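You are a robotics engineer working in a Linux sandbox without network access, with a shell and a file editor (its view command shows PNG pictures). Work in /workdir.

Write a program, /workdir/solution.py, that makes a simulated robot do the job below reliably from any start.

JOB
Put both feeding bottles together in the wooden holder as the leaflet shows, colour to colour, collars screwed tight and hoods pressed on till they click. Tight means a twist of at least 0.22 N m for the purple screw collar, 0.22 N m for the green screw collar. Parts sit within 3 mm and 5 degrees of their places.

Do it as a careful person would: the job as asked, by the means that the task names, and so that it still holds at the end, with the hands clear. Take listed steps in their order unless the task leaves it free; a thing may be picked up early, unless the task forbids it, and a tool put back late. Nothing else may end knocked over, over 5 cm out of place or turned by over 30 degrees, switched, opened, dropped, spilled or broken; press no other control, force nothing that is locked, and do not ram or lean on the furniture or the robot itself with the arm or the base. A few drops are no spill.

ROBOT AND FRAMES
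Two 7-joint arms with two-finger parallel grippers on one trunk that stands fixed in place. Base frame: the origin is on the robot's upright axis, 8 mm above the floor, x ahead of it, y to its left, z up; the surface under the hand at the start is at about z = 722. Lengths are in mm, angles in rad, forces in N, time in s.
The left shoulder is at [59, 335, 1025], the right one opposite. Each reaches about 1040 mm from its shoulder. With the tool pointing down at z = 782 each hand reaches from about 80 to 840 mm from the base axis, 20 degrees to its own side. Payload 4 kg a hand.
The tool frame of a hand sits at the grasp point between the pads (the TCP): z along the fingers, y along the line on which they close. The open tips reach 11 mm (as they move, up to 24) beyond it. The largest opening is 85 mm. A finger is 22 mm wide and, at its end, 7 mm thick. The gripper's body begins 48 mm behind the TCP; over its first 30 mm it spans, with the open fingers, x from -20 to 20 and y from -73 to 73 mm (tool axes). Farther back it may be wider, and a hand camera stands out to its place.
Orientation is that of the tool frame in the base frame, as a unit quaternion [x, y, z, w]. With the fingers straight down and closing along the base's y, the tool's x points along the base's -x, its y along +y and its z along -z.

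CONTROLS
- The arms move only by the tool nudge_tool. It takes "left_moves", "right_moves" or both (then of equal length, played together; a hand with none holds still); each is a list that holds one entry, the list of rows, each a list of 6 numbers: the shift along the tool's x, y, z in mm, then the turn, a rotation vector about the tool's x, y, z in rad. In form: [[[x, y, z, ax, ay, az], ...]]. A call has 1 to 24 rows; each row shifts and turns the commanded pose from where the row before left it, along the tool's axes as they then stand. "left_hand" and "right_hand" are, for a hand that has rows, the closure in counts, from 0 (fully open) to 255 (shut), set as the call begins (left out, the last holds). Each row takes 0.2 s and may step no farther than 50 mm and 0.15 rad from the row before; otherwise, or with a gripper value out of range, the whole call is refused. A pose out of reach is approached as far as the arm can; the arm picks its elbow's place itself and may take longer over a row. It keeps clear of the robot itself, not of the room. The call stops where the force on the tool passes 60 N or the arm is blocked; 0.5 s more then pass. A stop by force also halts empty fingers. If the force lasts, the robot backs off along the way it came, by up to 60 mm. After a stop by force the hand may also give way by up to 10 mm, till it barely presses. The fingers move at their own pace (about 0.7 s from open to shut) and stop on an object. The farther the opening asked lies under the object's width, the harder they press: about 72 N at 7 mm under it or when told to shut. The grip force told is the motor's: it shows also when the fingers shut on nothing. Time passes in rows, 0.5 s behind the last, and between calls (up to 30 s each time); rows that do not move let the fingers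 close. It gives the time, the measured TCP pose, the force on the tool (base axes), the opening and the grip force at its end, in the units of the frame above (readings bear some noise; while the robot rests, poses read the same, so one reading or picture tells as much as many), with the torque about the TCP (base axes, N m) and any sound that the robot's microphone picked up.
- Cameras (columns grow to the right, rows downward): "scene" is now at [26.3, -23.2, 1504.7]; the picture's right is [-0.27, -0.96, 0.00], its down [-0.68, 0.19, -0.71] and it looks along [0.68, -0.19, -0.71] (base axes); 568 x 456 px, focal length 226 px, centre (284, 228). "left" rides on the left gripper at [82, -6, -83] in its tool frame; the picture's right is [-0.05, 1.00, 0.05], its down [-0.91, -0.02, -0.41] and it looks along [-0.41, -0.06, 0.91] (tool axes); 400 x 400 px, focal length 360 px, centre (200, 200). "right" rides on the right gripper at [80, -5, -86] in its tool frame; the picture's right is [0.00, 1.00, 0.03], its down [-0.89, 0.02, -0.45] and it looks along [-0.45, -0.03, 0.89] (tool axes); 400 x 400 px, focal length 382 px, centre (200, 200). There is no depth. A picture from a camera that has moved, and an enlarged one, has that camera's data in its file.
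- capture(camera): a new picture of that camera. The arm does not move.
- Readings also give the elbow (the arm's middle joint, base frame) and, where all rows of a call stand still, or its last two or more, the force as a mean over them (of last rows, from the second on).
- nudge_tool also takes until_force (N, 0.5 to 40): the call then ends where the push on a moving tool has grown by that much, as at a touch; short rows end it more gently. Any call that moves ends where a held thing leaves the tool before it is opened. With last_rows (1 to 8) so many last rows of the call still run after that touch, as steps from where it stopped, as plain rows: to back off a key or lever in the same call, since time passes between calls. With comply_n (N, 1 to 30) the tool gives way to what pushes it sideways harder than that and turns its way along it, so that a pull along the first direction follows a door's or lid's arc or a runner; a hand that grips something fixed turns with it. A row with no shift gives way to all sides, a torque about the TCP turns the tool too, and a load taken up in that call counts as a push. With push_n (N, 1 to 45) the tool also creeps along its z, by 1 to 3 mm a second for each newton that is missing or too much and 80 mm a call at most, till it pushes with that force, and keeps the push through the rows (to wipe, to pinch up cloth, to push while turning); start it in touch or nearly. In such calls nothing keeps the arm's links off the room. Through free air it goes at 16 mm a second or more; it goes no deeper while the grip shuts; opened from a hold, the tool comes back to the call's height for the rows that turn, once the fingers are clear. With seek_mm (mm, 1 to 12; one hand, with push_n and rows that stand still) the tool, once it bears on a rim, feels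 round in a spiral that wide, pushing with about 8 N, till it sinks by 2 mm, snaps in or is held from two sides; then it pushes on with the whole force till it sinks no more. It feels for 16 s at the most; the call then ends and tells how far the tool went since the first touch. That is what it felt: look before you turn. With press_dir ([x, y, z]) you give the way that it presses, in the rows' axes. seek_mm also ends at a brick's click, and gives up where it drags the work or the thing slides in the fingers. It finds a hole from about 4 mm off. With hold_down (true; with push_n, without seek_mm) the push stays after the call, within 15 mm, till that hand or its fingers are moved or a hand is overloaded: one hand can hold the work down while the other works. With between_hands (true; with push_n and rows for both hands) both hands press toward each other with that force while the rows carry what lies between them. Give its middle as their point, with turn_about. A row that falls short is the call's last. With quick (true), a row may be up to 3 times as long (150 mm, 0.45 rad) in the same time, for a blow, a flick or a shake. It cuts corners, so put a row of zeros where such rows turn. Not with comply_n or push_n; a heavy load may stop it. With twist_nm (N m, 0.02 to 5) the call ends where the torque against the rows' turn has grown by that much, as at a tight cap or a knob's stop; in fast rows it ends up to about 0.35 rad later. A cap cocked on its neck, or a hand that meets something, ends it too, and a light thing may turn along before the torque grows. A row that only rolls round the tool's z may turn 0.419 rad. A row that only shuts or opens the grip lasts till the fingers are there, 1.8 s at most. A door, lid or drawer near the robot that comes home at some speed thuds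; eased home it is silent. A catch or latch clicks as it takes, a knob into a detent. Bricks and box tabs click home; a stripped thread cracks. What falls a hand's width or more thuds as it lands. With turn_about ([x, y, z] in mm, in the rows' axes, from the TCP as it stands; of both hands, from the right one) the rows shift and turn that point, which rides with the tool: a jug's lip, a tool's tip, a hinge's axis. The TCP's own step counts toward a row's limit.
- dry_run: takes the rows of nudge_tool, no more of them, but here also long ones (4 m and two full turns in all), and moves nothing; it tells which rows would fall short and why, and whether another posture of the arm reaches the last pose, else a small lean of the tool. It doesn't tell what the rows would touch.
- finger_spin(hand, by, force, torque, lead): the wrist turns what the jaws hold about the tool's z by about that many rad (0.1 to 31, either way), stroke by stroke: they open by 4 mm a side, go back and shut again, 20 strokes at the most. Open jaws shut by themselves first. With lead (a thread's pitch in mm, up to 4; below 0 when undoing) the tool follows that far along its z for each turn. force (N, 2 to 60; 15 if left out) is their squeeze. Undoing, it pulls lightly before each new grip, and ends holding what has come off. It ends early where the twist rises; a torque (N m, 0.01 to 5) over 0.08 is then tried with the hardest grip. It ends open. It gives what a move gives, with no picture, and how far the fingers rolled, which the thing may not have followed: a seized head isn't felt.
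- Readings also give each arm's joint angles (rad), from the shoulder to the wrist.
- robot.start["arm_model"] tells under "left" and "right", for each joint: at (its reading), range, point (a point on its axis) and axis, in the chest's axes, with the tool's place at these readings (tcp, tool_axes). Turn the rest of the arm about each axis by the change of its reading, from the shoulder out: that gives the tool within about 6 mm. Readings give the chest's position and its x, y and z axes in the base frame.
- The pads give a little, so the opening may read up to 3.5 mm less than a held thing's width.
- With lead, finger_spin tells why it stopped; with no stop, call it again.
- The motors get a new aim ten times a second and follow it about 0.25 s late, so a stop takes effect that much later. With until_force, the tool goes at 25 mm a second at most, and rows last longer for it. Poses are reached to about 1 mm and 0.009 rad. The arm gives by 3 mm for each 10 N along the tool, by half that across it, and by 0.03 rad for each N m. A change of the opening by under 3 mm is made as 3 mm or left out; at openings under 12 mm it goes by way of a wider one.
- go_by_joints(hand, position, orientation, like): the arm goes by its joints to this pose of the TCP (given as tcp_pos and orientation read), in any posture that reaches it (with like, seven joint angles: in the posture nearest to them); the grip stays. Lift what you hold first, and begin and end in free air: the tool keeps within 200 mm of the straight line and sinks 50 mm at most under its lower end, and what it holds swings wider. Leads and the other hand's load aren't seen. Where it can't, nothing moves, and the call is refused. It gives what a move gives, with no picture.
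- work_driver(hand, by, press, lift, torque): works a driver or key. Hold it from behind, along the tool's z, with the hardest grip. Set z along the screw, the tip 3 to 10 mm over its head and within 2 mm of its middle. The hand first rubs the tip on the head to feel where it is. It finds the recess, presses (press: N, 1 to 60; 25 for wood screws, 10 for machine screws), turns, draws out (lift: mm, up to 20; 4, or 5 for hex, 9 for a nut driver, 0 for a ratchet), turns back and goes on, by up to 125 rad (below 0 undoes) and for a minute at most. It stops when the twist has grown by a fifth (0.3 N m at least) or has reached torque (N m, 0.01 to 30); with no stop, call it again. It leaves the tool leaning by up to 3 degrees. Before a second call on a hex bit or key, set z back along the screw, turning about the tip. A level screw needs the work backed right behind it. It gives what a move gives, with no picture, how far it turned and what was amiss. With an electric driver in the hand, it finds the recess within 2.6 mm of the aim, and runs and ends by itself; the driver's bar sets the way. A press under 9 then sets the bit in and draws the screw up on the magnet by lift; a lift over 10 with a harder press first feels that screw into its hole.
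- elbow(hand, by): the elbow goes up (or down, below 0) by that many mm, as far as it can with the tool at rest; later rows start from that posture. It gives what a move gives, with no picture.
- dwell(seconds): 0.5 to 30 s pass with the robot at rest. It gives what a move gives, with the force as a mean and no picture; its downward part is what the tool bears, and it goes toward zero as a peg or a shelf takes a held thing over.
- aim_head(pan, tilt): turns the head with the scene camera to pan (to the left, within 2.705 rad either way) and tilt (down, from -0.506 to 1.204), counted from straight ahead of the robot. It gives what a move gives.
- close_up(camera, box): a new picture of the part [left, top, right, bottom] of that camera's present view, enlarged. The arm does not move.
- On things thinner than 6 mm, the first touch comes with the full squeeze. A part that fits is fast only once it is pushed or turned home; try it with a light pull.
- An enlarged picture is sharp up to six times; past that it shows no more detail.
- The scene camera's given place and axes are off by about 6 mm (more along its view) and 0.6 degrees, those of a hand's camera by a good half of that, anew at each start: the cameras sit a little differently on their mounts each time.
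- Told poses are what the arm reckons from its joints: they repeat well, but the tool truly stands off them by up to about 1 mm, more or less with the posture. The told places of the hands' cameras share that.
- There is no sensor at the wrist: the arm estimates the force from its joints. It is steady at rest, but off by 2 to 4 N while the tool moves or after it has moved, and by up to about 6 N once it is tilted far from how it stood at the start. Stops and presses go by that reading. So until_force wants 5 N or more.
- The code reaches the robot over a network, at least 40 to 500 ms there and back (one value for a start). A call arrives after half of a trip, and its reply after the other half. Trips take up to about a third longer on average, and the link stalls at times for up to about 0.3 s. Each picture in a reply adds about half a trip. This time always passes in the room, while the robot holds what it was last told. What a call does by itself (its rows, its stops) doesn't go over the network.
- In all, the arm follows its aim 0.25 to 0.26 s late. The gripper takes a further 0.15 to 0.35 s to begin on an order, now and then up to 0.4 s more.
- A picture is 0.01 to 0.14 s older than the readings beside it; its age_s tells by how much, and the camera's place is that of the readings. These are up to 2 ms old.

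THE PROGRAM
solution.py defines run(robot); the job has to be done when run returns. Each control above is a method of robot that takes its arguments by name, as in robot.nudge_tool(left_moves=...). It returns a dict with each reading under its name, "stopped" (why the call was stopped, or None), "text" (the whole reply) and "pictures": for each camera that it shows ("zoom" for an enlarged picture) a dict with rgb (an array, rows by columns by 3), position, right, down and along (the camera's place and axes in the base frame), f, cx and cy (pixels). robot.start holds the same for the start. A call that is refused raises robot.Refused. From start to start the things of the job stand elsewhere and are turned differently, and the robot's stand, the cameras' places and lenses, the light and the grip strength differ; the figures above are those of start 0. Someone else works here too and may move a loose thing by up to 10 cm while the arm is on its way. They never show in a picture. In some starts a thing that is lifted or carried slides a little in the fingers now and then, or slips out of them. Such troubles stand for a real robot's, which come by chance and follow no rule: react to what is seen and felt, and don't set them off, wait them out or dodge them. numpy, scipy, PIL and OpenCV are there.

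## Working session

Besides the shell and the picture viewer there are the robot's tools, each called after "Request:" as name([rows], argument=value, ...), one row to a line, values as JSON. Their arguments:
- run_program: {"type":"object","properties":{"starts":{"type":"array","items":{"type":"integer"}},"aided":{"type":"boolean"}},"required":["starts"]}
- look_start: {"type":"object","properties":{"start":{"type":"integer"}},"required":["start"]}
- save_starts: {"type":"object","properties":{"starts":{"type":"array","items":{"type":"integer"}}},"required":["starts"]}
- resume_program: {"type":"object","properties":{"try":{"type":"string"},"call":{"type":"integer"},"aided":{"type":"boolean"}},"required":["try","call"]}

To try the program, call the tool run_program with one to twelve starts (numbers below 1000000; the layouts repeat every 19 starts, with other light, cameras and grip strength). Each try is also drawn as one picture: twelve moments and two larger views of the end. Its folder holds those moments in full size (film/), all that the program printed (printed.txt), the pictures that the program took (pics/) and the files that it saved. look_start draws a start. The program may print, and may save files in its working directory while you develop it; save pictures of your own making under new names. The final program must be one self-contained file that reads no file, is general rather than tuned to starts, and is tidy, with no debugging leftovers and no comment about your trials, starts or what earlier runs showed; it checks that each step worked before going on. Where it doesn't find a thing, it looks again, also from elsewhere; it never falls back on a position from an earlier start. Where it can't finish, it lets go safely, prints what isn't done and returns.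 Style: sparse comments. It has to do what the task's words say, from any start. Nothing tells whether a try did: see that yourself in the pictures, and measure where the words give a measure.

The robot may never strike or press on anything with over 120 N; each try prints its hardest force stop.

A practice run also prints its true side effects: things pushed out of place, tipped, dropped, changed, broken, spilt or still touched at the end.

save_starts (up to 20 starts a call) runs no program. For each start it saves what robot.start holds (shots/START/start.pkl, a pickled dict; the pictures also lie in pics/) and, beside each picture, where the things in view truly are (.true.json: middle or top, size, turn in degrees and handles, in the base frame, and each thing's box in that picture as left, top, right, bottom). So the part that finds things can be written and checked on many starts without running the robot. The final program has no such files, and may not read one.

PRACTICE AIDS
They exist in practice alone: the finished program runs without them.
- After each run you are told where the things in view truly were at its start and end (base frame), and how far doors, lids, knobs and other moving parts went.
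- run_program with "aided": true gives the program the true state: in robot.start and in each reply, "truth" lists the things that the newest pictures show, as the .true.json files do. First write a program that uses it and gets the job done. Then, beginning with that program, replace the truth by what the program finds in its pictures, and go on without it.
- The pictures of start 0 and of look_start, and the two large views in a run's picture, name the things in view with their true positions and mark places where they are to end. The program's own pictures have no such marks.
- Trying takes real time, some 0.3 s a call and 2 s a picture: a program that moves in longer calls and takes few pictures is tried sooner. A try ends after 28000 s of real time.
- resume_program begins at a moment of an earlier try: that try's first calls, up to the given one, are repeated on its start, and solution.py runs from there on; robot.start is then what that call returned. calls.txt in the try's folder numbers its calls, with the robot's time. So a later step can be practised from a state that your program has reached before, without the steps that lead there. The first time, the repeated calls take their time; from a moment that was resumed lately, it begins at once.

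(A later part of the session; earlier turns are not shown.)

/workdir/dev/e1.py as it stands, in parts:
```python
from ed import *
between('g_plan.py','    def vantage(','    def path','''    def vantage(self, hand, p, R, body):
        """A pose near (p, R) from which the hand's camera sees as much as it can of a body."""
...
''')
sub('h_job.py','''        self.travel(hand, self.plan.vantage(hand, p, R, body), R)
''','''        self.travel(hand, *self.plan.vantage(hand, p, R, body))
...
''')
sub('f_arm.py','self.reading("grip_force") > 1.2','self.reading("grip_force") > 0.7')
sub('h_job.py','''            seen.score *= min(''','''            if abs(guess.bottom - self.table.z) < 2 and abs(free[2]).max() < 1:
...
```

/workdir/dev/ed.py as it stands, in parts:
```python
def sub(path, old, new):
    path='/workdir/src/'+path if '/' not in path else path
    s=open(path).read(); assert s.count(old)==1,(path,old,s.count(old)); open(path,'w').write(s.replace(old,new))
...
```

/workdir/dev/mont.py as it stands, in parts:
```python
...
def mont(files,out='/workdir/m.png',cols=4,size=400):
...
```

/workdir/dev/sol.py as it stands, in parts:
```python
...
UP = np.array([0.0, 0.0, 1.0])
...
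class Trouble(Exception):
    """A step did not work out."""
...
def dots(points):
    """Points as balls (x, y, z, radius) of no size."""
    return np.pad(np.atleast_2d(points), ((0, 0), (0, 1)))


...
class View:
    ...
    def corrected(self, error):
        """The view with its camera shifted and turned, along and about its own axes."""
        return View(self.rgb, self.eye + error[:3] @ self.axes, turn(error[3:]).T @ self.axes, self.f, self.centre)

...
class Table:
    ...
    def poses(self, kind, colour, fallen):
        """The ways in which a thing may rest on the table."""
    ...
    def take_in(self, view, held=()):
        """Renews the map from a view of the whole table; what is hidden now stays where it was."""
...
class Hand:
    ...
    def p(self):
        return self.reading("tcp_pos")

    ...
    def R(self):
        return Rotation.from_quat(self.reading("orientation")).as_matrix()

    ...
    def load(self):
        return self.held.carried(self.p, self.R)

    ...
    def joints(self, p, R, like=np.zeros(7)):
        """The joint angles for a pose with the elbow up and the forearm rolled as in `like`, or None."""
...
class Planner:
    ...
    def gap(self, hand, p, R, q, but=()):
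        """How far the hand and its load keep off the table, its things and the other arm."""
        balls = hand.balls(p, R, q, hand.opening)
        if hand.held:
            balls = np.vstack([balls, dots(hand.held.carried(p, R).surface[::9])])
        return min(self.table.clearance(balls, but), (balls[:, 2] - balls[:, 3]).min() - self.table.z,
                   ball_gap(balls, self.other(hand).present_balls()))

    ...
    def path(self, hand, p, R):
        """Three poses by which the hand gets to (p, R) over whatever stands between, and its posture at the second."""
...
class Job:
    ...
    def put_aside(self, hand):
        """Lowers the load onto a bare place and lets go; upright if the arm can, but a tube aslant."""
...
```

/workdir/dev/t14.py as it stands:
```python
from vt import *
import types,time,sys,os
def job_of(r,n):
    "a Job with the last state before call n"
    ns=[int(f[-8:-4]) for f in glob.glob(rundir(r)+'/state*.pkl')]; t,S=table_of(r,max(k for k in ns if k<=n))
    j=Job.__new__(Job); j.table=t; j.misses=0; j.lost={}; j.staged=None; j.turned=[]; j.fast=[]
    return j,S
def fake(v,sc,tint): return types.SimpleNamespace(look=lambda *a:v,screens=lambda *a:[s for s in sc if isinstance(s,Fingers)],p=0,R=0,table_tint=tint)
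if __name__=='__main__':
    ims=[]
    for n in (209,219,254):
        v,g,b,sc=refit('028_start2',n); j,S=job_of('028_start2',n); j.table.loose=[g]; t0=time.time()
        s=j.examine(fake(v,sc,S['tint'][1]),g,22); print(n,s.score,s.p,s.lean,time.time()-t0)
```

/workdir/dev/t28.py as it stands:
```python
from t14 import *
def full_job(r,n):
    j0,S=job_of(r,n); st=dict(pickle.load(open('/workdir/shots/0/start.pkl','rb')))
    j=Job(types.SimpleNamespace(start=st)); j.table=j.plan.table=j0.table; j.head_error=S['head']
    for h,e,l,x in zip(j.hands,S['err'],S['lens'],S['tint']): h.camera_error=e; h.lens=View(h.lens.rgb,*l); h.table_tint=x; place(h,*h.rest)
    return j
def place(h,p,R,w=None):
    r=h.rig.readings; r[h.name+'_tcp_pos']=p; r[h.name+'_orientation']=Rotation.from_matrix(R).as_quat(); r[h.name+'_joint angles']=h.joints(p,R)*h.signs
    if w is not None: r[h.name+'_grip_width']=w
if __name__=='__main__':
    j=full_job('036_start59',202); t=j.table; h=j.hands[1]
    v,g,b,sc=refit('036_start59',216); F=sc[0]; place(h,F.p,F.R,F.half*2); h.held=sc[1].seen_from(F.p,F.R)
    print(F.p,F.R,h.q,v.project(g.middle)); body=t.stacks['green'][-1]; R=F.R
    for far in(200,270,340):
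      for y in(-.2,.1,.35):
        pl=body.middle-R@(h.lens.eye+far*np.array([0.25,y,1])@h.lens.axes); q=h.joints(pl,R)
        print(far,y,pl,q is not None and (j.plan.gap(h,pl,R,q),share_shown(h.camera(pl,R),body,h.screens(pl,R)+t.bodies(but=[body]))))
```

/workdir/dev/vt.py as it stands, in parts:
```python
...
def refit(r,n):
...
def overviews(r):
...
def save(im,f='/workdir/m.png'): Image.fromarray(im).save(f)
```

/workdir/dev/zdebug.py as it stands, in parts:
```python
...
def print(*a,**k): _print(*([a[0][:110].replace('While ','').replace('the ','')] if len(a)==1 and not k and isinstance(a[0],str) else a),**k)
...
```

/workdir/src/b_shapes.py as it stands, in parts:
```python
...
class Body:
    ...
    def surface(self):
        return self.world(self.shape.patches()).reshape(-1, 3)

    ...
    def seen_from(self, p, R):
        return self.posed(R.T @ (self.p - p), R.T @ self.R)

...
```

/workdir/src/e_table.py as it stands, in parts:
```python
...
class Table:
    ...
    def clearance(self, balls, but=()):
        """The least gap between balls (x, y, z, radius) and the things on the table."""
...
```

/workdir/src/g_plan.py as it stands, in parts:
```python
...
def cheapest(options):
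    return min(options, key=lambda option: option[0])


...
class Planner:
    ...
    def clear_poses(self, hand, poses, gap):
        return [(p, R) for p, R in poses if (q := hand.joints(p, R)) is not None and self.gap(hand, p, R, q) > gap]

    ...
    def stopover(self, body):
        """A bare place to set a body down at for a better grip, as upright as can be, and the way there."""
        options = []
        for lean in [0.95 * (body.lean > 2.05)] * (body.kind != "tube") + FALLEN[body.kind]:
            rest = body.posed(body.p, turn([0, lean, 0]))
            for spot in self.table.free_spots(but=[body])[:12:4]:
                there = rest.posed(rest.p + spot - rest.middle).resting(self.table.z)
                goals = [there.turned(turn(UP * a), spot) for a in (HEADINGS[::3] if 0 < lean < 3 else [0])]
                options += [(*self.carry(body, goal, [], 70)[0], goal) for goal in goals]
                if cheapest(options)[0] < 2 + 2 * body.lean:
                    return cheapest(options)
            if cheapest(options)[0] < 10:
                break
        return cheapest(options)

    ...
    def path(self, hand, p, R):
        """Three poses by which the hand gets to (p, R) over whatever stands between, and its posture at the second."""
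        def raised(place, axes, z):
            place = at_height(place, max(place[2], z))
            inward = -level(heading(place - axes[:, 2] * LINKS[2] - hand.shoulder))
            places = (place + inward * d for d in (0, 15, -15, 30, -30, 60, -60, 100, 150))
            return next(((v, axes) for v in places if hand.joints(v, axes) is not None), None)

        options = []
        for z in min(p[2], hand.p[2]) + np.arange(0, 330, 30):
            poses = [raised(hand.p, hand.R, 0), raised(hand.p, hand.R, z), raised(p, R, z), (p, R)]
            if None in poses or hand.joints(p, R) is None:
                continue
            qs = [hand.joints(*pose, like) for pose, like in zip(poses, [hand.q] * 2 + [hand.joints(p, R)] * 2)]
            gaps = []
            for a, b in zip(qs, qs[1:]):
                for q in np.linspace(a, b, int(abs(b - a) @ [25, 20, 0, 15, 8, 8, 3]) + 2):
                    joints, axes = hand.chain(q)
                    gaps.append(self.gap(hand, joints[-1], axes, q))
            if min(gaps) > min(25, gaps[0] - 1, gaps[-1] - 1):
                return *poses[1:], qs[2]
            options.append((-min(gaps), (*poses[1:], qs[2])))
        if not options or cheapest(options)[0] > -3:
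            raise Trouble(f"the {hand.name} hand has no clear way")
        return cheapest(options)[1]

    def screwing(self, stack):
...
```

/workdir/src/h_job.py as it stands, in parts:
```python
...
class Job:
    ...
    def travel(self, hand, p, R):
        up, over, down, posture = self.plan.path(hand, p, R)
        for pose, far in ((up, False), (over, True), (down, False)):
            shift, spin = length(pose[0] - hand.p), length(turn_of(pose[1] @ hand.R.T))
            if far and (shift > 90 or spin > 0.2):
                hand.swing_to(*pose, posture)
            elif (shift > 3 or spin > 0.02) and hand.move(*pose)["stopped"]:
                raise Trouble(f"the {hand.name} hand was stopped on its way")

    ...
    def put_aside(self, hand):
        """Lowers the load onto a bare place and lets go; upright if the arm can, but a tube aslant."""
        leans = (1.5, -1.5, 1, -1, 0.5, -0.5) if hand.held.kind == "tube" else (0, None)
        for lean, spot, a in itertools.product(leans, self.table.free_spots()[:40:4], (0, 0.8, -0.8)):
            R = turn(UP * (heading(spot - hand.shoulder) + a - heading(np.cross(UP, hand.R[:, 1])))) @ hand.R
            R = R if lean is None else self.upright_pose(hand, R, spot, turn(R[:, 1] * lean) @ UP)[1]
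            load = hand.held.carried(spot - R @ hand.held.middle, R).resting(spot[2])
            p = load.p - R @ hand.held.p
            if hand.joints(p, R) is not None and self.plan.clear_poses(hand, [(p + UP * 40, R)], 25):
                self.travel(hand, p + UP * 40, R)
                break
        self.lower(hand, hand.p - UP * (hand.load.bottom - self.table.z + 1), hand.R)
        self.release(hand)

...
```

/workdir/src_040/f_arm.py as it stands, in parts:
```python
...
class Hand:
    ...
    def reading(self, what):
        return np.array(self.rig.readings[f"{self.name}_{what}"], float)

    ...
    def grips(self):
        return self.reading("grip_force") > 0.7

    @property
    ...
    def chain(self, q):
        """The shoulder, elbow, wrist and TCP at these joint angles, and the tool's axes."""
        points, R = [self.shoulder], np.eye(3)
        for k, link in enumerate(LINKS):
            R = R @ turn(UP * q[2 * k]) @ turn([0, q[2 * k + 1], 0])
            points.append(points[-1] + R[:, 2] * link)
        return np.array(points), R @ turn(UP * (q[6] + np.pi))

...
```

```bash
cd /workdir/dev; ls ../runs/042_start55 | grep "^state" | tail -2; ls ../runs/042_start55 | grep "^f06"; cat > t40.py <<'E'
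from t28 import *
j=full_job('042_start55',572); t=j.table; h=j.hands[1]
v,g,b,sc=refit('042_start55',606); F=sc[0]
print(F.p,F.R,h.joints(F.p,F.R))
for up in (0,20,40,55,60,70,80):
    print(up,h.joints(F.p+UP*up,F.R))
print(b.p,b.axis, b.surface[:,2].max()+40-F.p[2])
E
python3 t40.py; tail -5 ../runs/042_start55/calls.txt;  W=200 ./lg 042_start55 611 620 | head -12
```

```text
state0563.pkl
state0572.pkl
f0600.pkl
f0600_hood.png
f0606.pkl
f0606_hood.png
[ 568.1 -441.   774. ] [[ 0.18 -0.86  0.47]
 [-0.94 -0.29 -0.18]
 [ 0.29 -0.41 -0.86]] [-0.16  0.71  0.    2.13  0.44 -0.24  0.7 ]
0 [-0.16  0.71  0.    2.13  0.44 -0.24  0.7 ]
20 [-0.16  0.66  0.    2.13  0.57 -0.19  0.57]
40 [-0.16  0.61  0.    2.12  0.79 -0.15  0.35]
55 [-0.16  0.57  0.    2.11  1.07 -0.12  0.06]
60 [-0.16  0.56  0.    2.11  1.19 -0.11 -0.06]
70 [-0.16  0.54  0.    2.1   1.47 -0.1  -0.34]
80 [-0.16  0.51  0.    2.09 -1.37  0.11  2.5 ]
[ 567.42 -419.75  758.21] [ 0.32 -0.95 -0.  ] 47.40212927916468
618 1011.9 s nudge_tool
619 1013.7 s nudge_tool
620 1015.5 s nudge_tool
621 1017.3 s nudge_tool
622 1019.0 s nudge_tool
611 t=1000 set_down right hood/green[541.6 41.6 759.2]^1.57 R
611 TROUBLE in set_down the right hand has no clear way
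611 t=1000 recover False
612 t=1001 put_aside right
612 TROUBLE in put_aside the right hand has no clear way
612 t=1001 recover False
613 t=1003 put_aside right
613 TROUBLE in put_aside the right hand has no clear way
613 t=1003 recover False
614 t=1005 put_aside right
614 TROUBLE in put_aside the right hand has no clear way
614 t=1005 recover False
```

```bash
cd /workdir/dev; cat >> t40.py <<'E'
place(h,F.p,F.R,44.4); h.held=b.seen_from(F.p,F.R); t.loose=[]
place(h,F.p+UP*55,F.R,44.4)
balls=h.balls(h.p,h.R,h.q,h.opening)
print('gap',j.plan.gap(h,h.p,h.R,h.q), t.clearance(balls), t.clearance(dots(h.load.surface[::9])))
ov=overviews('042_start55'); print(len(ov), type(ov))
E
python3 t40.py | tail -3; grep -n "def overviews" -A14 *.py | cut -c1-220; cat ../src/e_table.py
```

```text
[ 567.42 -419.75  758.21] [ 0.32 -0.95 -0.  ] 47.40212927916468
gap 19.06805087993361 19.06805087993361 27.369094509095614
4 <class 'list'>
vt.py:74:def overviews(r):
vt.py-75-    "the mosaics of a run"
vt.py-76-    out=[]
vt.py-77-    for j in sorted(glob.glob(rundir(r)+'/pics/*.json'),key=lambda s:int(s.split('/')[-1].split('_')[0])):
vt.py-78-        if 'true' in j or '/000_' in j: continue
vt.py-79-        J=json.load(open(j))
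vt.py-80-        if J['position'][2]<1400: continue
vt.py-81-        J['rgb']=np.array(Image.open(j[:-4]+'png').convert('RGB'))
vt.py-82-        if 'scene' in j: out.append({'scene':{'pictures':{'scene':J}},'tiles':[]})
vt.py-83-        else: out[-1]['tiles'].append({'pictures':{'zoom':J}})
vt.py-84-    out=[mosaic(D) for D in out if D['tiles']]
vt.py-85-    return [v.cropped(v.project(np.array([720,-60,730.])),np.array([720,330])) for v in out]
vt.py-86-def table_of(r,n):
vt.py-87-    S=pickle.load(open(rundir(r)+'/state%04d.pkl'%n,'rb')); t=Table(); B=lambda x:x and Body(*x)
vt.py-88-    t.tint=S.get('top',t.tint); t.z=S['z']; t.scale=S['scale']; t.rim=S['rim']; t.holder=B(S['holder']); t.stand=B(S['stand'])


# ---------------------------------------------------------------- the table

ORDER = ("bottle", "insert", "tube", "teat", "collar", "hood")
# Height of each part's foot over the bottle's foot: as it is put on, and screwed or pressed home.
PUT_ON = {"bottle": 0, "insert": 114, "tube": 44, "teat": 124, "collar": 118, "hood": 129.3}
HOME = {**PUT_ON, "collar": 110.3, "hood": 122.3}
CELL = 10.0
CELLS = np.stack(np.meshgrid(np.arange(200, 1300, CELL), np.arange(-900, 900, CELL), np.arange(0, 500, CELL),
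                             indexing="ij"), axis=-1)


def sort_of(kind, colour):
    return kind, None if kind in PAINTS else colour


class Table:
    """What is known of the table and the things on it."""

    def __init__(self):
        self.z, self.scale, self.tint = 728.0, 1.0, np.array([-0.24, 0.17, -0.52])
        self.rim = self.holder = self.stand = self.clutter = None
        self.loose = []
        self.stacks = {colour: [] for colour in COLOURS}

    def bodies(self, but=()):
        every = [self.holder, self.stand, *self.loose, *self.stacked()]
        return [b for b in every if b and b not in but]

    def stacked(self):
        return [b for stack in self.stacks.values() for b in stack]

    def perched(self, body):
        """Whether a part leans or lies on something other than the table."""
        return body.bottom > self.z + 9 or min(abs(body.lean - lean) for lean in [0, *FALLEN[body.kind]]) > 0.06

    def afloat(self, body, but=()):
        """Whether a pose is one that a part could not stay in, having nothing to lean on."""
        return self.perched(body) and self.clearance(dots(body.surface), but) > 8

    def inset(self, p):
        return cv2.pointPolygonTest(self.rim, (float(p[0]), float(p[1])), True)

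    def bare_points(self):
        points = CELLS[::2, ::2, 0].reshape(-1, 3) + UP * self.z
        if self.rim is None:
            return points[(abs(points[:, :2] - [600, -50]) < [170, 400]).all(axis=1)]
        return points[[self.inset(p) > 20 for p in points]]

    def poses(self, kind, colour, fallen):
        """The ways in which a thing may rest on the table."""
        upright = Body(kind, UP * self.z, self.scale, colour=colour)
        if kind == "holder":
            return [upright.posed(upright.p, turn(UP * a)) for a in HEADINGS / 2]
        poses = [upright.posed(upright.at(SHAPES["stand"].floor)) if kind == "tube" else upright]
        for lean in FALLEN[kind] if fallen else ():
            poses += leaning(upright, lean, self.z)
        return poses

    def hole(self, colour):
        return self.holder.hole(1 if colour == "purple" else -1)

    def seat(self, kind, colour, heights=PUT_ON):
        """Where a part's foot goes."""
        hole, stack = self.hole(colour), self.stacks[colour]
        return at_height(stack[0].p if stack else hole, hole[2] + heights[kind] * self.scale)

    def rim_of(self, colour):
        """The height that a part has to clear on its way to a seat."""
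        return max(b.top[2] for b in [self.holder, *self.stacks[colour]])

    def move_holder(self, holder):
        """Takes the holder's new place, with what stands in it. Its x axis starts out to the left."""
        if holder.R[:, 0] @ (self.holder.R[:, 0] if self.holder else [0, 1, 0]) < 0:
            holder = holder.turned(turn(UP * np.pi), holder.p)
        self.holder = holder.posed(at_height(holder.p, self.z), turn(UP * heading(holder.R[:, 0])))
        for colour in COLOURS:
            self.move_stack(colour, self.hole(colour))

    def move_stack(self, colour, place):
        for body in self.stacks[colour]:
            body.p = at_height(place, body.p[2])

    def missing(self, known):
        sorts = [sort_of(kind, colour) for kind in ORDER for colour in COLOURS]
        for body in known:
            if body.sort in sorts:
                sorts.remove(body.sort)
        return sorts

    def take_in(self, view, held=()):
        """Renews the map from a view of the whole table; what is hidden now stays where it was."""
        self.tint = Sighting(view, self).top_tint()
        sighting = Sighting(view, self)
        self.rim = sighting.rim()
        if self.stacked():
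            holder = sighting.follow_holder()
            moved = max(min(length(holder.hole(a) - self.holder.hole(b)) for a in (1, -1)) for b in (1, -1))
            if holder.score > 0.3 and moved > 6:
                self.move_holder(holder)
        else:
            for holder in sighting.find([("holder", None)], []):
                self.move_holder(holder)
        remembered, self.loose = self.loose, [b for b in self.loose if self.perched(b)]
        known = self.bodies(but=[self.stand])
        self.loose += sighting.find(self.missing([*known, *held]), known)
        covered = sighting.covered(self.bodies())
        for body in remembered:
            apart = all(length(body.middle - b.middle) > 25 for b in self.loose)
            if apart and body.sort in self.missing([*self.bodies(), *held]) and covered[view.mask(body)].mean() > 0.3:
                self.loose.append(body)
        tubes = [b for b in self.loose if b.kind == "tube" and b.lean < 0.3]
        if tubes:
            stand = sighting.find_stand(tubes, self.bodies(but=[self.stand]))
            self.stand = stand if stand.score > 0.4 else self.stand
        self.map_clutter(sighting)

    def map_clutter(self, sighting):
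        """Whatever else stands on the table is taken to fill the space that it hides."""
        other = ~sighting.painted["table"] & ~grown(sighting.covered(self.bodies()), 5 / sighting.grain)
        filled = sighting.sample(opened(other, 24 / sighting.grain), CELLS + UP * self.z)
        filled[..., 0] &= np.array([[self.inset(p) > 10 for p in row] for row in CELLS[:, :, 0]])
        filled = np.logical_and.accumulate(filled & (CELLS[..., 2] < 290), axis=2)
        filled[-1, -1, 0] = True
        self.clutter = ndimage.distance_transform_edt(~filled) * CELL - CELL / 2

    def clearance(self, balls, but=()):
        """The least gap between balls (x, y, z, radius) and the things on the table."""
        points, radii = balls[:, :3], balls[:, 3]
        cells = (points - CELLS[0, 0, 0] - UP * self.z) / CELL
        gap = (ndimage.map_coordinates(self.clutter, cells.T, order=1, mode="nearest") - radii).min()
        for body in self.bodies(but):
            if (np.linalg.norm(points - body.middle, axis=1) - radii).min() - body.span < min(gap, 80):
                gap = min(gap, (body.distance(points) - radii).min())
        return min(gap, 80)

    def free_spots(self, but=()):
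        """Bare places that both hands reach, the best first."""
        spots = [np.array([x, y, self.z]) for x in range(420, 660, 20) for y in range(-240, 241, 20)]

        def merit(spot):
            room = self.clearance(dots(spot), but)
            return min(room, self.inset(spot) - 20) - 0.1 * length(spot[:2] - [500, 0])

        return sorted(spots, key=merit, reverse=True)
```

```bash
cd /workdir/dev; cat >> t40.py <<'E'
t.take_in(ov[-1].corrected(j.head_error)); t.loose=[x for x in t.loose if x.kind!='hood']
print([ (x.kind,x.p) for x in t.loose],t.holder.p)
print('gap',j.plan.gap(h,h.p,h.R,h.q))
for up in (55,65,75):
  place(h,F.p+UP*up,F.R,44.4)
  try: print(j.plan.path(h,*h.rest)[0][0])
  except Trouble as e: print(e)
for up in range(0,200,20):
    q=h.joints(F.p+UP*up,F.R); print(up,q is not None and j.plan.gap(h,F.p+UP*up,F.R,q))
Image.fromarray(ov[-1].rgb).save('m.png')
E
python3 t40.py | tail -15
```

```text
[] [ 653.2  -370.62  735.96]
gap 19.06805087993361
[ 568.1 -441.   889. ]
[ 568.1 -441.   929. ]
[ 568.1 -441.   849. ]
0 -0.9999999899193881
20 6.863644274458784
40 14.485775404513287
60 19.96299770992454
80 21.387336809573828
100 24.601569569204976
120 29.500011541241882
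140 39.7735650256014
160 43.99305025423334
180 54.421780682286204
```

```bash
cd /workdir/dev; cat >> t40.py <<'E'
print('---')
place(h,F.p+UP*55,F.R,44.4)
def trav(hand,p,R):
    print(p,R[:,2],hand.joints(p,R),hand.q)
    for z in np.arange(0,330,30): print(z,hand.joints(p+UP*z,R))
    print(j.plan.path(hand,p,R)[0][0]); raise SystemExit
j.travel=trav
j.put_aside(h)
E
python3 t40.py 2>&1| sed -n '/---/,$p'|cut -c1-200
```

```text
---
[558.63  -8.4  815.  ] [ 0.06  0.5  -0.86] [ 0.33  0.8   0.    1.62  0.84  0.66 -0.84] [-0.16  0.57  0.    2.11  1.07 -0.12  0.06]
0 [ 0.33  0.8   0.    1.62  0.84  0.66 -0.84]
30 [ 0.33  0.75  0.    1.6   0.77  0.71 -0.76]
60 [ 0.33  0.7   0.    1.58  0.72  0.76 -0.69]
90 [ 0.33  0.65  0.    1.55  0.67  0.82 -0.62]
120 [ 0.33  0.61  0.    1.51  0.63  0.88 -0.56]
150 [ 0.33  0.58  0.    1.47  0.6   0.94 -0.5 ]
180 [ 0.33  0.55  0.    1.42  0.57  1.01 -0.45]
210 [ 0.33  0.52  0.    1.36  0.54  1.08 -0.4 ]
240 [ 0.33  0.5   0.    1.29  0.52  1.16 -0.35]
270 [ 0.33  0.49  0.    1.22  0.5   1.23 -0.3 ]
300 [ 0.33  0.48  0.    1.14  0.49  1.31 -0.26]
Traceback (most recent call last):
  File "/workdir/dev/t40.py", line 30, in <module>
    j.put_aside(h)
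    ~~~~~~~~~~~^^^
  File "/workdir/dev/sol.py", line 2021, in put_aside
    self.travel(hand, p + UP * 40, R)
    ~~~~~~~~~~~^^^^^^^^^^^^^^^^^^^^^^
  File "/workdir/dev/t40.py", line 28, in trav
    print(j.plan.path(hand,p,R)[0][0]); raise SystemExit
          ~~~~~~~~~~~^^^^^^^^^^
  File "/workdir/dev/sol.py", line 1281, in path
    raise Trouble(f"the {hand.name} hand has no clear way")
sol.Trouble: the right hand has no clear way
```

```bash
cd /workdir/dev; sed -i 's/^j.travel=trav/def trav(hand,p,R):\n    G=[]; g0=j.plan.gap\n    def gg(h,p,R,q,but=()):\n        x=g0(h,p,R,q,but); G.append((x,p,q)); return x\n    j.plan.gap=gg\n    try: j.plan.path(hand,p,R)\n    except Trouble: pass\n    for x in [g for g in G if g[0]<3][::6][-14:]: print(x)\n    print(len(G)); raise SystemExit\nj.travel=trav/' t40.py; python3 t40.py 2>&1| sed -n '/---/,$p'|cut -c1-200
```

```text
---
(np.float64(-4.088057900068193), array([ 599.48, -391.07,  847.32]), array([-0.1 ,  0.56,  0.  ,  2.05,  1.43, -0.02, -0.41]))
(np.float64(-20.045762506902946), array([ 630.16, -311.8 ,  850.71]), array([-0.03,  0.59,  0.  ,  1.97,  1.31,  0.11, -0.48]))
(np.float64(-9.426440530748328), array([ 618.02, -396.81,  889.94]), array([-0.1 ,  0.49,  0.  ,  2.02,  2.11, -0.04, -1.1 ]))
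(np.float64(-10.077448975583046), array([ 661.15, -329.66,  905.48]), array([-0.04,  0.52,  0.  ,  1.95,  1.91,  0.08, -1.04]))
(np.float64(-3.0761097804315636), array([ 682.98, -254.27,  916.04]), array([ 0.02,  0.55,  0.  ,  1.89,  1.7 ,  0.19, -0.98]))
(np.float64(1.8578514533969432), array([ 586.98, -412.43,  861.19]), array([-0.16,  0.51,  0.  ,  2.08,  0.68, -0.01,  0.44]))
(np.float64(1.367015579658463), array([ 592.41, -405.62,  873.37]), array([-0.16,  0.49,  0.  ,  2.06,  0.67,  0.03,  0.45]))
(np.float64(-1.4123297262919123), array([ 595.3 , -406.54,  873.18]), array([-0.16,  0.49,  0.  ,  2.06,  0.76,  0.03,  0.37]))
(np.float64(-2.158793170076818), array([ 589.59, -418.64,  856.89]), array([-0.16,  0.53,  0.  ,  2.07,  0.91, -0.03,  0.22]))
(np.float64(2.3985355043279784), array([ 604.47, -393.17,  896.64]), array([-0.16,  0.45,  0.  ,  2.02,  0.66,  0.11,  0.46]))
(np.float64(-6.1798014581128955), array([ 606.19, -398.01,  887.73]), array([-0.16,  0.48,  0.  ,  2.03,  0.77,  0.08,  0.35]))
(np.float64(-7.798155604422049), array([ 603.79, -405.82,  875.53]), array([-0.16,  0.5 ,  0.  ,  2.04,  0.86,  0.03,  0.27]))
(np.float64(-8.223495037511878), array([ 596.2 , -416.58,  860.14]), array([-0.16,  0.53,  0.  ,  2.06,  0.94, -0.01,  0.19]))
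(np.float64(0.6483039999891292), array([ 620.66, -386.54,  907.55]), array([-0.16,  0.46,  0.  ,  1.98,  0.75,  0.14,  0.37]))
896
```

View /workdir/dev/m.png

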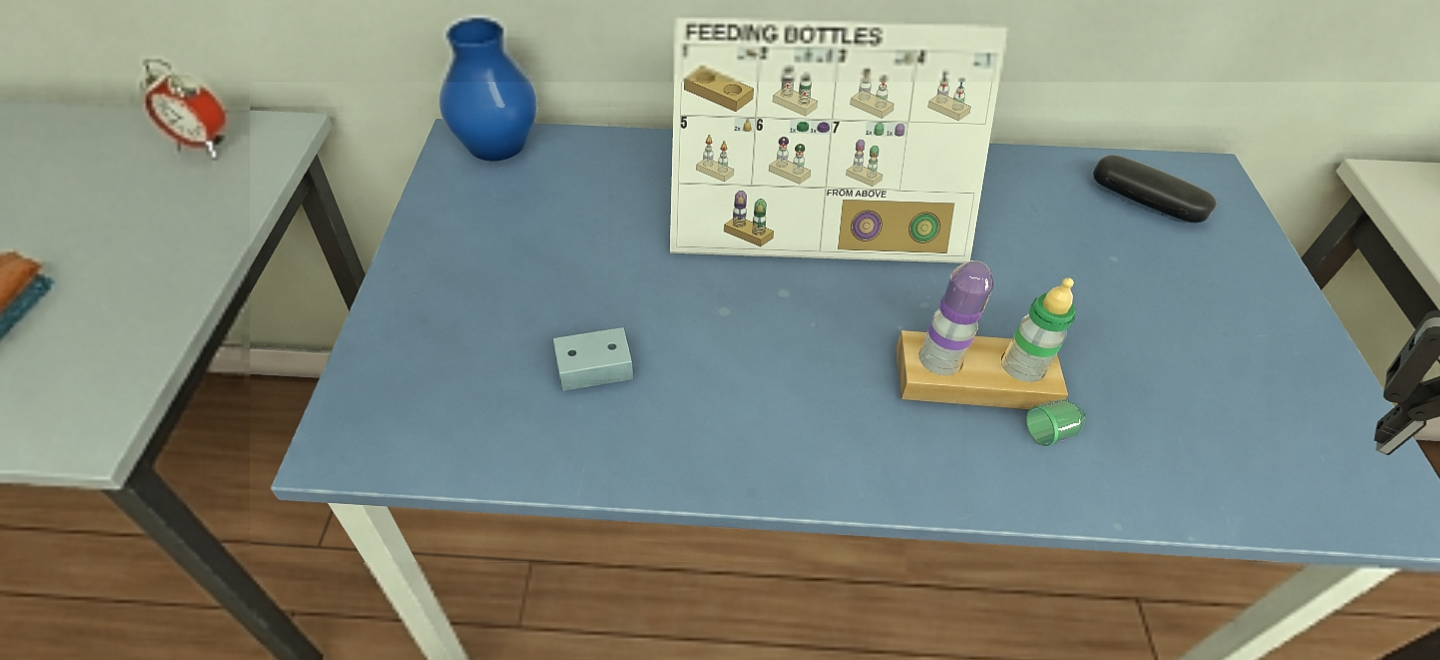

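```bash
cd /workdir/dev; cat > /tmp/e.py <<'E'
from ed import *
sub('f_arm.py','''        return self.reading("grip_force") > 0.7
''','''        return self.reading("grip_force") > 0.7 and self.opening > 3
''')
sub('g_plan.py','''            for a, b in zip(qs, qs[1:]):
                for q in np.linspace(a, b, int(abs(b - a) @ [25, 20, 0, 15, 8, 8, 3]) + 2):
                    joints, axes = hand.chain(q)
                    gaps.append(self.gap(hand, joints[-1], axes, q))
''','''            for k, straight in enumerate((True, False, True)):
                n = int(abs(qs[k + 1] - qs[k]) @ [25, 20, 0, 15, 8, 8, 3]) + 2
                for q, place in zip(np.linspace(qs[k], qs[k + 1], n), np.linspace(poses[k][0], poses[k + 1][0], n)):
                    joints, axes = hand.chain(q)
                    gaps.append(self.gap(hand, *((place, poses[k][1]) if straight else (joints[-1], axes)), q))
''')
sub('g_plan.py','''        if not options or cheapest(options)[0] > -3:
            raise Trouble(f"the {hand.name} hand has no clear way")
        return cheapest(options)[1]
''','''        return cheapest(options)[1]
''')
sub('g_plan.py','''        options = []
        for z in min(p[2], hand.p[2])''','''        options = [(-3, None)]
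        for z in min(p[2], hand.p[2])''')
sub('g_plan.py','''"""Three poses by which the hand gets to (p, R) over whatever stands between, and its posture at the second."""''','''"""Three poses that lead to (p, R) over whatever stands between, and the posture at the second; or None."""''')
sub('h_job.py','''        up, over, down, posture = self.plan.path(hand, p, R)
''','''        path = self.plan.path(hand, p, R)
        if not path:
            raise Trouble(f"the {hand.name} hand has no clear way")
        up, over, down, posture = path
''')
sub('h_job.py','''            if hand.joints(p, R) is not None and self.plan.clear_poses(hand, [(p + UP * 40, R)], 25):
                self.travel(hand, p + UP * 40, R)
''','''            over = p + UP * 40, R
            if hand.joints(p, R) is not None and self.plan.clear_poses(hand, [over], 25) and self.plan.path(hand, *over):
                self.travel(hand, *over)
''')
E
PYTHONPATH=. python3 /tmp/e.py && ./build.sh; sed -i 's/try: j.plan.path(hand,p,R)/try: print(j.plan.path(hand,p,R)[0][0])/; s/^    for x in \[g for.*$//' t40.py; python3 t40.py 2>&1| sed -n '/---/,$p'|cut -c1-200; cat resume.sh drop.sh zdrop.py; cd ..; W=180 dev/tr 042_start78 22 1
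```

```text
---
[ 568.1 -441.   995. ]
504
#!/bin/bash
cd /workdir; dev/build.sh d; printf "RESUME='/workdir/runs/%s/state%04d.pkl'\n" $1 $2 >> solution.py; cat dev/zresume.py >> solution.py; [ -n "$3" ] && cat $3 >> solution.py; true
#!/bin/bash
# drop.sh SEED "dict(bottle=1,...)" : appends drop injection to solution.py
cd /workdir; echo "SEED=$1; DROPS=$2" >> solution.py; cat dev/zdrop.py >> solution.py

# drop things on purpose
_put_on=Job.put_on; _ex=Job.examine_fixed; DR={'n':Counter(),'arm':False}
def put_on(self,hand,colour):
    if 'rng' not in DR: DR['rng']=np.random.default_rng(int(abs(self.head_error[0])*1e3)+SEED)
    key=hand.held.kind,colour; DR['arm']=DR['n'][key]<1 and DR['rng'].random()<DROPS.get(key[0],0); DR['n'][key]+=1
    return _put_on(self,hand,colour)
def ex(self,hand,colour):
    if DR['arm'] and hand.held:
        DR['arm']=False; rng=DR['rng']; t=self.table
        for _ in range(200):
            R=hand.R@turn([0,rng.normal()*.2,0]); r=rng.uniform(15,130 if hand.held.kind=='bottle' else 75)
            p=at_height(t.hole(colour)+level(rng.uniform(0,6.3))*r,t.rim_of(colour)+rng.uniform(20,60))-R@hand.held.p
            if self.plan.clear_poses(hand,[(p,R)],12): break
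        self.travel(hand,p,R); log('INJECT drop',short(hand.load)); hand.grip(hand.opening+25)
        raise Trouble('injected drop')
    return _ex(self,hand,colour)
Job.put_on=put_on; Job.examine_fixed=ex
202 > left touch 8 [707.0, -254.8, 967.1] [-1.6, -0.8, -1.3]
203 > left touch 6 [706.6, -255.2, 967.0] [-1.5, 1.0, -0.9]
203 lower -> short 82.3 off [0.11 -0.47] F [-1.5 1. -0.9]
204 SEEK ["left joints allow a turn about the tool's z of: [6.109, -6.109]", 'the left tool went since the first touch: [0.4, -0.6, -0.3]']
205 > left touch 7 [706.3, -255.3, 967.0] [-1.5, 0.8, -0.3]
205 lower -> short 82.3 off [-0.7 0. ] F [-1.5 0.8 -0.3]
209 fit insert 0.79 p [714.5 -263.69 849.5 ] moved [0.33 0.36 -0.25] lean 0.000 E[-0.5 , 0.31, -0.18]), 0)
210 fit tube 0.71 p [631.11 -233.94 799.05] moved [-2.98 2.62 -0.37] lean 0.050 E[2.66, -3.68, -2.42]), 7)
216 > left touch 9 [707.2, -253.2, 966.3] [0.1, -0.5, -2.2]
217 > left touch 6 [707.3, -253.0, 966.4] [-0.5, -1.2, -1.8]
217 lower -> short 81.9 off [1. 0.46] F [-0.5 -1.2 -1.8]
218 SEEK ["left joints allow a turn about the tool's z of: [6.109, -6.109]", 'the left tool went since the first touch: [0.6, -0.1, -0.4]']
219 > left touch 6 [708.1, -254.5, 966.2] [-1.5, 0.7, -1.8]
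219 lower -> short 81.7 off [0.1 -0.3] F [-1.5 0.7 -1.8]
223 fit insert 0.80 p [714.39 -264.02 849.67] moved [-0.11 -0.33 -0.07] lean 0.001 E[-0.61, -0.02, -0.01]), 0)
224 fit tube 0.76 p [630.67 -232.43 795.2 ] moved [-4.33 4.78 0.45] lean 0.067 E[1.68, -3.84, -2.32]), 6)
230 > left touch 8 [705.7, -254.1, 965.6] [-1.0, 0.1, -3.1]
231 > left touch 5 [705.6, -253.6, 965.5] [-0.9, -0.7, -1.6]
231 lower -> short 82.2 off [0.22 -0.19] F [-0.9 -0.7 -1.6]
232 SEEK ["left joints allow a turn about the tool's z of: [5.76, -5.76]", 'the left tool went since the first touch: [-0.5, 0.2, -0.4]']
233 > left touch 6 [705.3, -254.3, 964.9] [0.4, -0.1, -2.3]
233 lower -> short 81.6 off [0.2 -0.4] F [0.4 -0.1 -2.3]
234 TROUBLE in put_on the tube does not go into its seat
```

```bash
cd /workdir; W=180 dev/lg 042_start78 165 202 | grep -v SEEK; W=180 dev/lg 042_start78 234 262 | grep -v "SEEK\|read_over"; grep -n "def fit_held" -A32 src/c_fit.py; cd dev; cat > t41.py <<'E'
from t28 import *
import glob
fs=sorted(glob.glob('../runs/042_start78/f0*_tube.png')); print([f[-13:-9] for f in fs])
mont([np.array(Image.open(f)) for f in fs[:8]],'m.png')
E
python3 t41.py
```

```text
166 fit insert 0.76 p [685.26 -352.8 849.76] moved [-0.4 -0.45 0.02] lean 0.003 ERR (([0.28, -0.81, 0.08]), 0)
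166 seated -> True
166 t=301 add tube purple
166 t=301 pick left tube/[710.2 347.5 739.8]^0.00 5.50 1.40
170 fit tube 0.66 p [707.76 345.2 739.55] moved [-2.44 -2.28 -0.25] lean 0.002 ERR (([-0.18, -0.73, 0.14]), 0)
174 lower -> short 0.7 off [0.7 0.17] F [-1.2 2. -1.8]
175 fit tube 0.78 p [707.91 344.8 739.09] moved [0.14 -0.4 -0.46] lean 0.003 ERR (([-0.02, -1.09, -0.32]), 0)
177 grip -> left asked 7.0 got 13.6 F 26
178 grip -> left asked -0.0 got 13.6 F 46
179 t=328 put_on left purple
183 fit insert 0.79 p [714.27 -263.69 849.48] moved [-1.63 -0.02 -0.27] lean 0.001 ERR (([-0.72, -0.69, -0.2 ]), 0)
184 fit tube 0.62 p [637.34 -237.81 799.58] moved [1.55 -2.51 0.06] lean 0.032 ERR (([0.17, -2.91, -0.85]), 1)
188 > nudge_tool left touch 8 [706.7, -255.2, 966.9] [-1.6, 0.1, -2.4]
189 > nudge_tool left touch 5 [706.8, -254.9, 967.1] [-2.1, -0.5, -1.6]
189 lower -> short 83.5 off [-0.23 -0.19] F [-2.1 -0.5 -1.6]
191 > nudge_tool left touch 5 [707.7, -256.3, 966.9] [-1.5, -0.2, 0.7]
191 lower -> short 83.3 off [0.1 -0.7] F [-1.5 -0.2 0.7]
195 fit insert 0.80 p [714.17 -264.05 849.43] moved [-0.1 -0.36 -0.32] lean 0.000 ERR (([-0.82, -0.05, -0.25]), 0)
196 fit tube 0.70 p [634.31 -236.56 800.4 ] moved [-0.32 0.58 -1.19] lean 0.011 ERR (([1.57, -4. , -2.01]), 4)
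202 > nudge_tool left touch 8 [707.0, -254.8, 967.1] [-1.6, -0.8, -1.3]
234 TROUBLE in put_on the tube does not go into its seat
234 t=467 recover True
240 t=475 add tube purple
240 t=475 put_on left purple
242 fit insert 0.79 p [713.85 -263.69 849.47] moved [-0.54 0.33 -0.28] lean 0.000 ERR (([-0.15, 0.31, -0.21]), 0)
243 fit tube 0.80 p [628.85 -232.53 790.81] moved [-2.77 3.3 1.02] lean 0.045 ERR (([-0.55, -0.88, -0.65]), 2)
252 lower -> short 0.3 off [0.39 0.61] F [-1.1 -0.5 -3. ]
258 fit tube 0.83 p [714.88 -263.31 783.07] moved [1.03 0.38 -1.44] lean 0.017 ERR (([0.1 , -0.38, -1.34]), 0)
258 seated -> True
258 t=514 add tube green
258 t=514 pick right tube/[708.6 300.9 739.8]^0.00 0.79 1.40
178:def fit_held(view, guess, fingers):
179-    """Fits a body that may have slid or swung between the pads, trying poses at random till one is clear."""
180-    R, dice = fingers.R, np.random.default_rng(0)
181-    pivot, free = fingers.p + R[:, 2] * (fingers.tip - 7), freedom((2, 0.8, 2), (0.015, 0.05, 0), R)
182-    best = fit(view, guess, free, [fingers], reach=1.5, pivot=pivot)
183-    for k, enough in enumerate(np.linspace(0.62, 0.5, 500)):
184-        if best.score > enough:
185-            break
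186-        start, spread = (guess, min(1, k / 60)) if k % 2 else (best, 0.5)
187-        *shift, tilt = dice.normal(size=4) * [7, 1.5, 7, 0.35] * spread * dice.uniform(0.3, 1)
188-        trial = start.posed(start.p + R @ shift).turned(turn(R[:, 1] * tilt), pivot)
189-        trial = fit(view, trial, 1.5 * free, [fingers], 5 * (k % 3 == 0), 3, pivot)
190-        best = max(best, trial, key=lambda body: body.score - 0.008 * min(10, length(body.p - guess.p)))
191-    return best
192-
['0170', '0175', '0184', '0196', '0210', '0224', '0243', '0258', '0263', '0268', '0276', '0296']
```

View /workdir/dev/m.png

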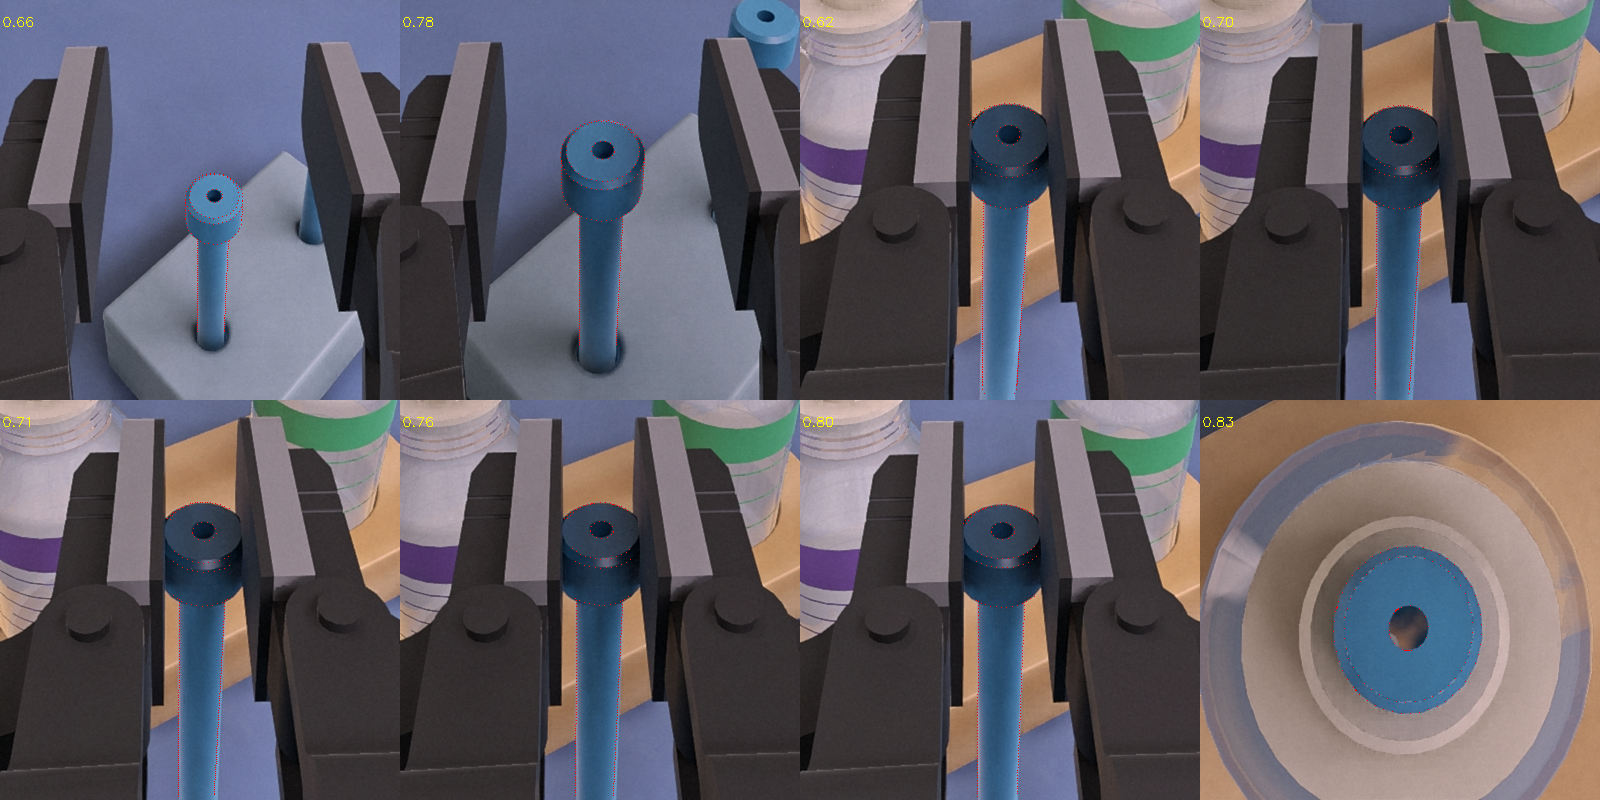

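```bash
cd /workdir/dev; sed -n 60,177p ../src/c_fit.py; cat t35.py
```

```text
        nx, ny = (normals[:, None, None, k].astype(np.float32) for k in (0, 1))
        across, along = dx * nx + dy * ny, dy * nx - dx * ny
        across, along = (np.sqrt(np.einsum("ijk,ijk->ij", d, d)) for d in (across, along))
        return np.maximum(across - 1.3 * along, 0)

    def mask(self, body, painted=False):
        mask = np.zeros(self.size[::-1], np.uint8)
        quads = body.world(body.shape.patches(painted))
        facing = np.cross(quads[:, 3] - quads[:, 1], quads[:, 2] - quads[:, 0])
        quads = quads[np.sum(facing * (self.eye - quads[:, 0]), axis=1) > 0]
        for quad in np.round(np.clip(self.project(quads), -4000, 4000) * 4).astype(np.int32):
            cv2.fillConvexPoly(mask, quad, 1, shift=2)
        return mask > 0


def image_normals(view, points, tangents):
    return unit(view.project(points + tangents * 0.1) - view.project(points))[:, ::-1] * [1, -1]


def outline(view, body, screens=(), spacing=4.0):
    """A body's visible edges: points in space, their pixels and their normals in the picture."""
    gap = np.clip(spacing * view.mm_per_pixel(body.middle), 0.9, 5.0)
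    points, tangents = body.edges(view.eye, gap)
    keep = view.shows(view.project(points))
    for screen in screens:
        keep &= ~screen.hides(points, view.eye)
    points, tangents = points[keep], tangents[keep]
    return points, view.project(points), image_normals(view, points, tangents)


def share_shown(view, body, screens):
    points = body.edges(view.eye, 5.0)[0]
    seen = view.shows(view.project(points), 10)
    for screen in screens:
        seen &= ~screen.hides(points, view.eye)
    return seen.sum() / max(len(seen), 1)


def nearest_edges(view, pixels, normals, reach):
    """For each pixel, the offset along its normal of the likeliest edge, and how clear that is (0 to 1)."""
    offsets = np.arange(-np.ceil(reach) - 0.5, np.ceil(reach) + 0.6, 0.5)
    c = view.contrast(pixels[:, None] + normals[:, None] * offsets[:, None], normals)
    before, here, after = c[:, :-2], c[:, 1:-1], c[:, 2:]
    clear = here ** 2 / (here ** 2 + 6) * ((here >= before) & (here > after))
    k = np.argmax(clear * here ** 0.15 * np.exp(-(offsets[1:-1] / reach) ** 2), axis=1)
    a, b, d, clear = (v[np.arange(len(k)), k] for v in (before, here, after, clear))
    return offsets[k + 1] + 0.25 * np.clip((a - d) / (a - 2 * b + d - 1e-6), -1, 1), clear


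def slide(view, body, screens, reach, rank):
    """The shift in pixels, up to `reach` mm, that lays an outline best (rank 0) or next best on the picture's edges."""
    small = view.shrunk(view.mm_per_pixel(body.middle) / max(0.3, reach / 26))
    _, pixels, normals = outline(small, body, screens, 3.0)
    if len(pixels) < 10:
        return np.zeros(2)
    n = int(np.ceil(reach / small.mm_per_pixel(body.middle)))
    shifts = np.mgrid[-n:n + 1, -n:n + 1].reshape(2, -1).T
    shifts = shifts[np.hypot(*shifts.T) <= n]
    skip = len(pixels) // 160 + 1
    c = small.contrast(pixels[::skip, None] + shifts, normals[::skip])
    score = (c / (c + 5)).mean(axis=0) * (1 - 0.1 * (np.hypot(*shifts.T) / n) ** 2)
    for _ in range(rank):
        score[np.hypot(*(shifts - shifts[np.argmax(score)]).T) < 3.5] = 0
    return shifts[np.argmax(score)] * view.f / small.f


def freedom(shift, tilt=(0, 0, 0), R=np.eye(3)):
    """How far a fit may move a body: expected errors along and about the columns of R."""
    return np.kron(np.eye(2), R) * np.array([*shift, *tilt], float)


def along_sight(view, body, floor):
    """The shift along the line of sight that brings a body to within a millimetre of resting on a level."""
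    sight, off = body.middle - view.eye, floor - body.bottom
    return sight * (off - np.clip(off, -1, 1)) / min(sight[2], -0.5 * length(sight))


def clearest(bodies):
    return max(bodies, key=lambda body: body.score)


def fit(view, guess, free, screens=(), search=0.0, reach=2.0, pivot=None, rank=0):
    """The body near `guess` whose outline matches the picture; its score is the share that does."""
    pivot = guess.middle if pivot is None else pivot

    def posed(x):
        d = free @ x
        R = turn(d[3:])
        return guess.posed(pivot + d[:3] + R @ (guess.p - pivot), R @ guess.R)

    def flow(points, x):
        arm = points - pivot - (free @ x)[:3]
        moves = free[:3].T[:, None] + np.cross(free[3:].T[:, None], arm)
        return (view.project(points + moves * 1e-3) - view.project(points)) * 1e3

    x = np.zeros(6)
    if search:
        J = flow(guess.middle[None], x)[:, 0].T
        x = J.T @ np.linalg.solve(J @ J.T + 0.01 * np.eye(2), slide(view, guess, screens, search, rank))
    fine = view.mm_per_pixel(guess.middle)
    tolerance = max(0.22, 0.9 * fine)
    for span in np.geomspace(max(reach, 2.5 * fine, search / 16), 2 * tolerance, 6):
        points, pixels, normals = outline(view, posed(x), screens)
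        if len(points) < 12:
            return posed(x)
        offset, clear = nearest_edges(view, pixels, normals, span / fine)
        J = (flow(points, x) * normals).sum(axis=2).T * fine
        step = np.zeros(6)
        for spread in (span, span / 2, span / 3):
            w = clear / (1 + ((offset * fine - J @ step) / spread) ** 2) ** 2
            w *= min(1, 60 / len(w)) / tolerance ** 2
            step = np.linalg.solve((J.T * w) @ J + np.eye(6), (J.T * w) @ offset * fine - x)
        x = x + step
    body = posed(x)
    body.score = float(np.mean(clear * np.exp(-0.5 * ((offset * fine - J @ step) / tolerance) ** 2)))
    return body


from t32 import *
H=[x for x in pickle.load(open('set.pkl','rb')) if len(x[4])==3]
def f(x):
    v,g,b,sc=get(x); F=sc[0]; R=F.R; t0=time.time(); s=fit_held(v,g,F); tl=lambda b:np.arctan2(b.axis@R[:,0],-b.axis@R[:,2])
    return g.kind,length(s.p-b.p),s.score,time.time()-t0,'%s %d %s tilt %.2f old %s %+.2f %.1f | new %.2f %+.2f %.1f %s'%(x[0],x[1],g.kind,tl(g),x[5].split()[3],tl(b)-tl(g),length(b.p-g.p),s.score,tl(s)-tl(g),length(s.p-g.p),s.p-b.p),draw(v,[s],sc,txt=x[0][-2:]+' %d'%x[1])
O=Pool(2).map(f,H,chunksize=4)
for k in ORDER: print(k,sum(o[0]==k for o in O),np.percentile([o[2] for o in O if o[0]==k],[0,10,50]),'t',np.percentile([o[3] for o in O if o[0]==k],[50,90,100]))
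B=[o for o in O if o[1]>1.5]
for o in B: print(o[4])
mont([o[5] for o in B][:18],'m.png',cols=6,size=230)
```

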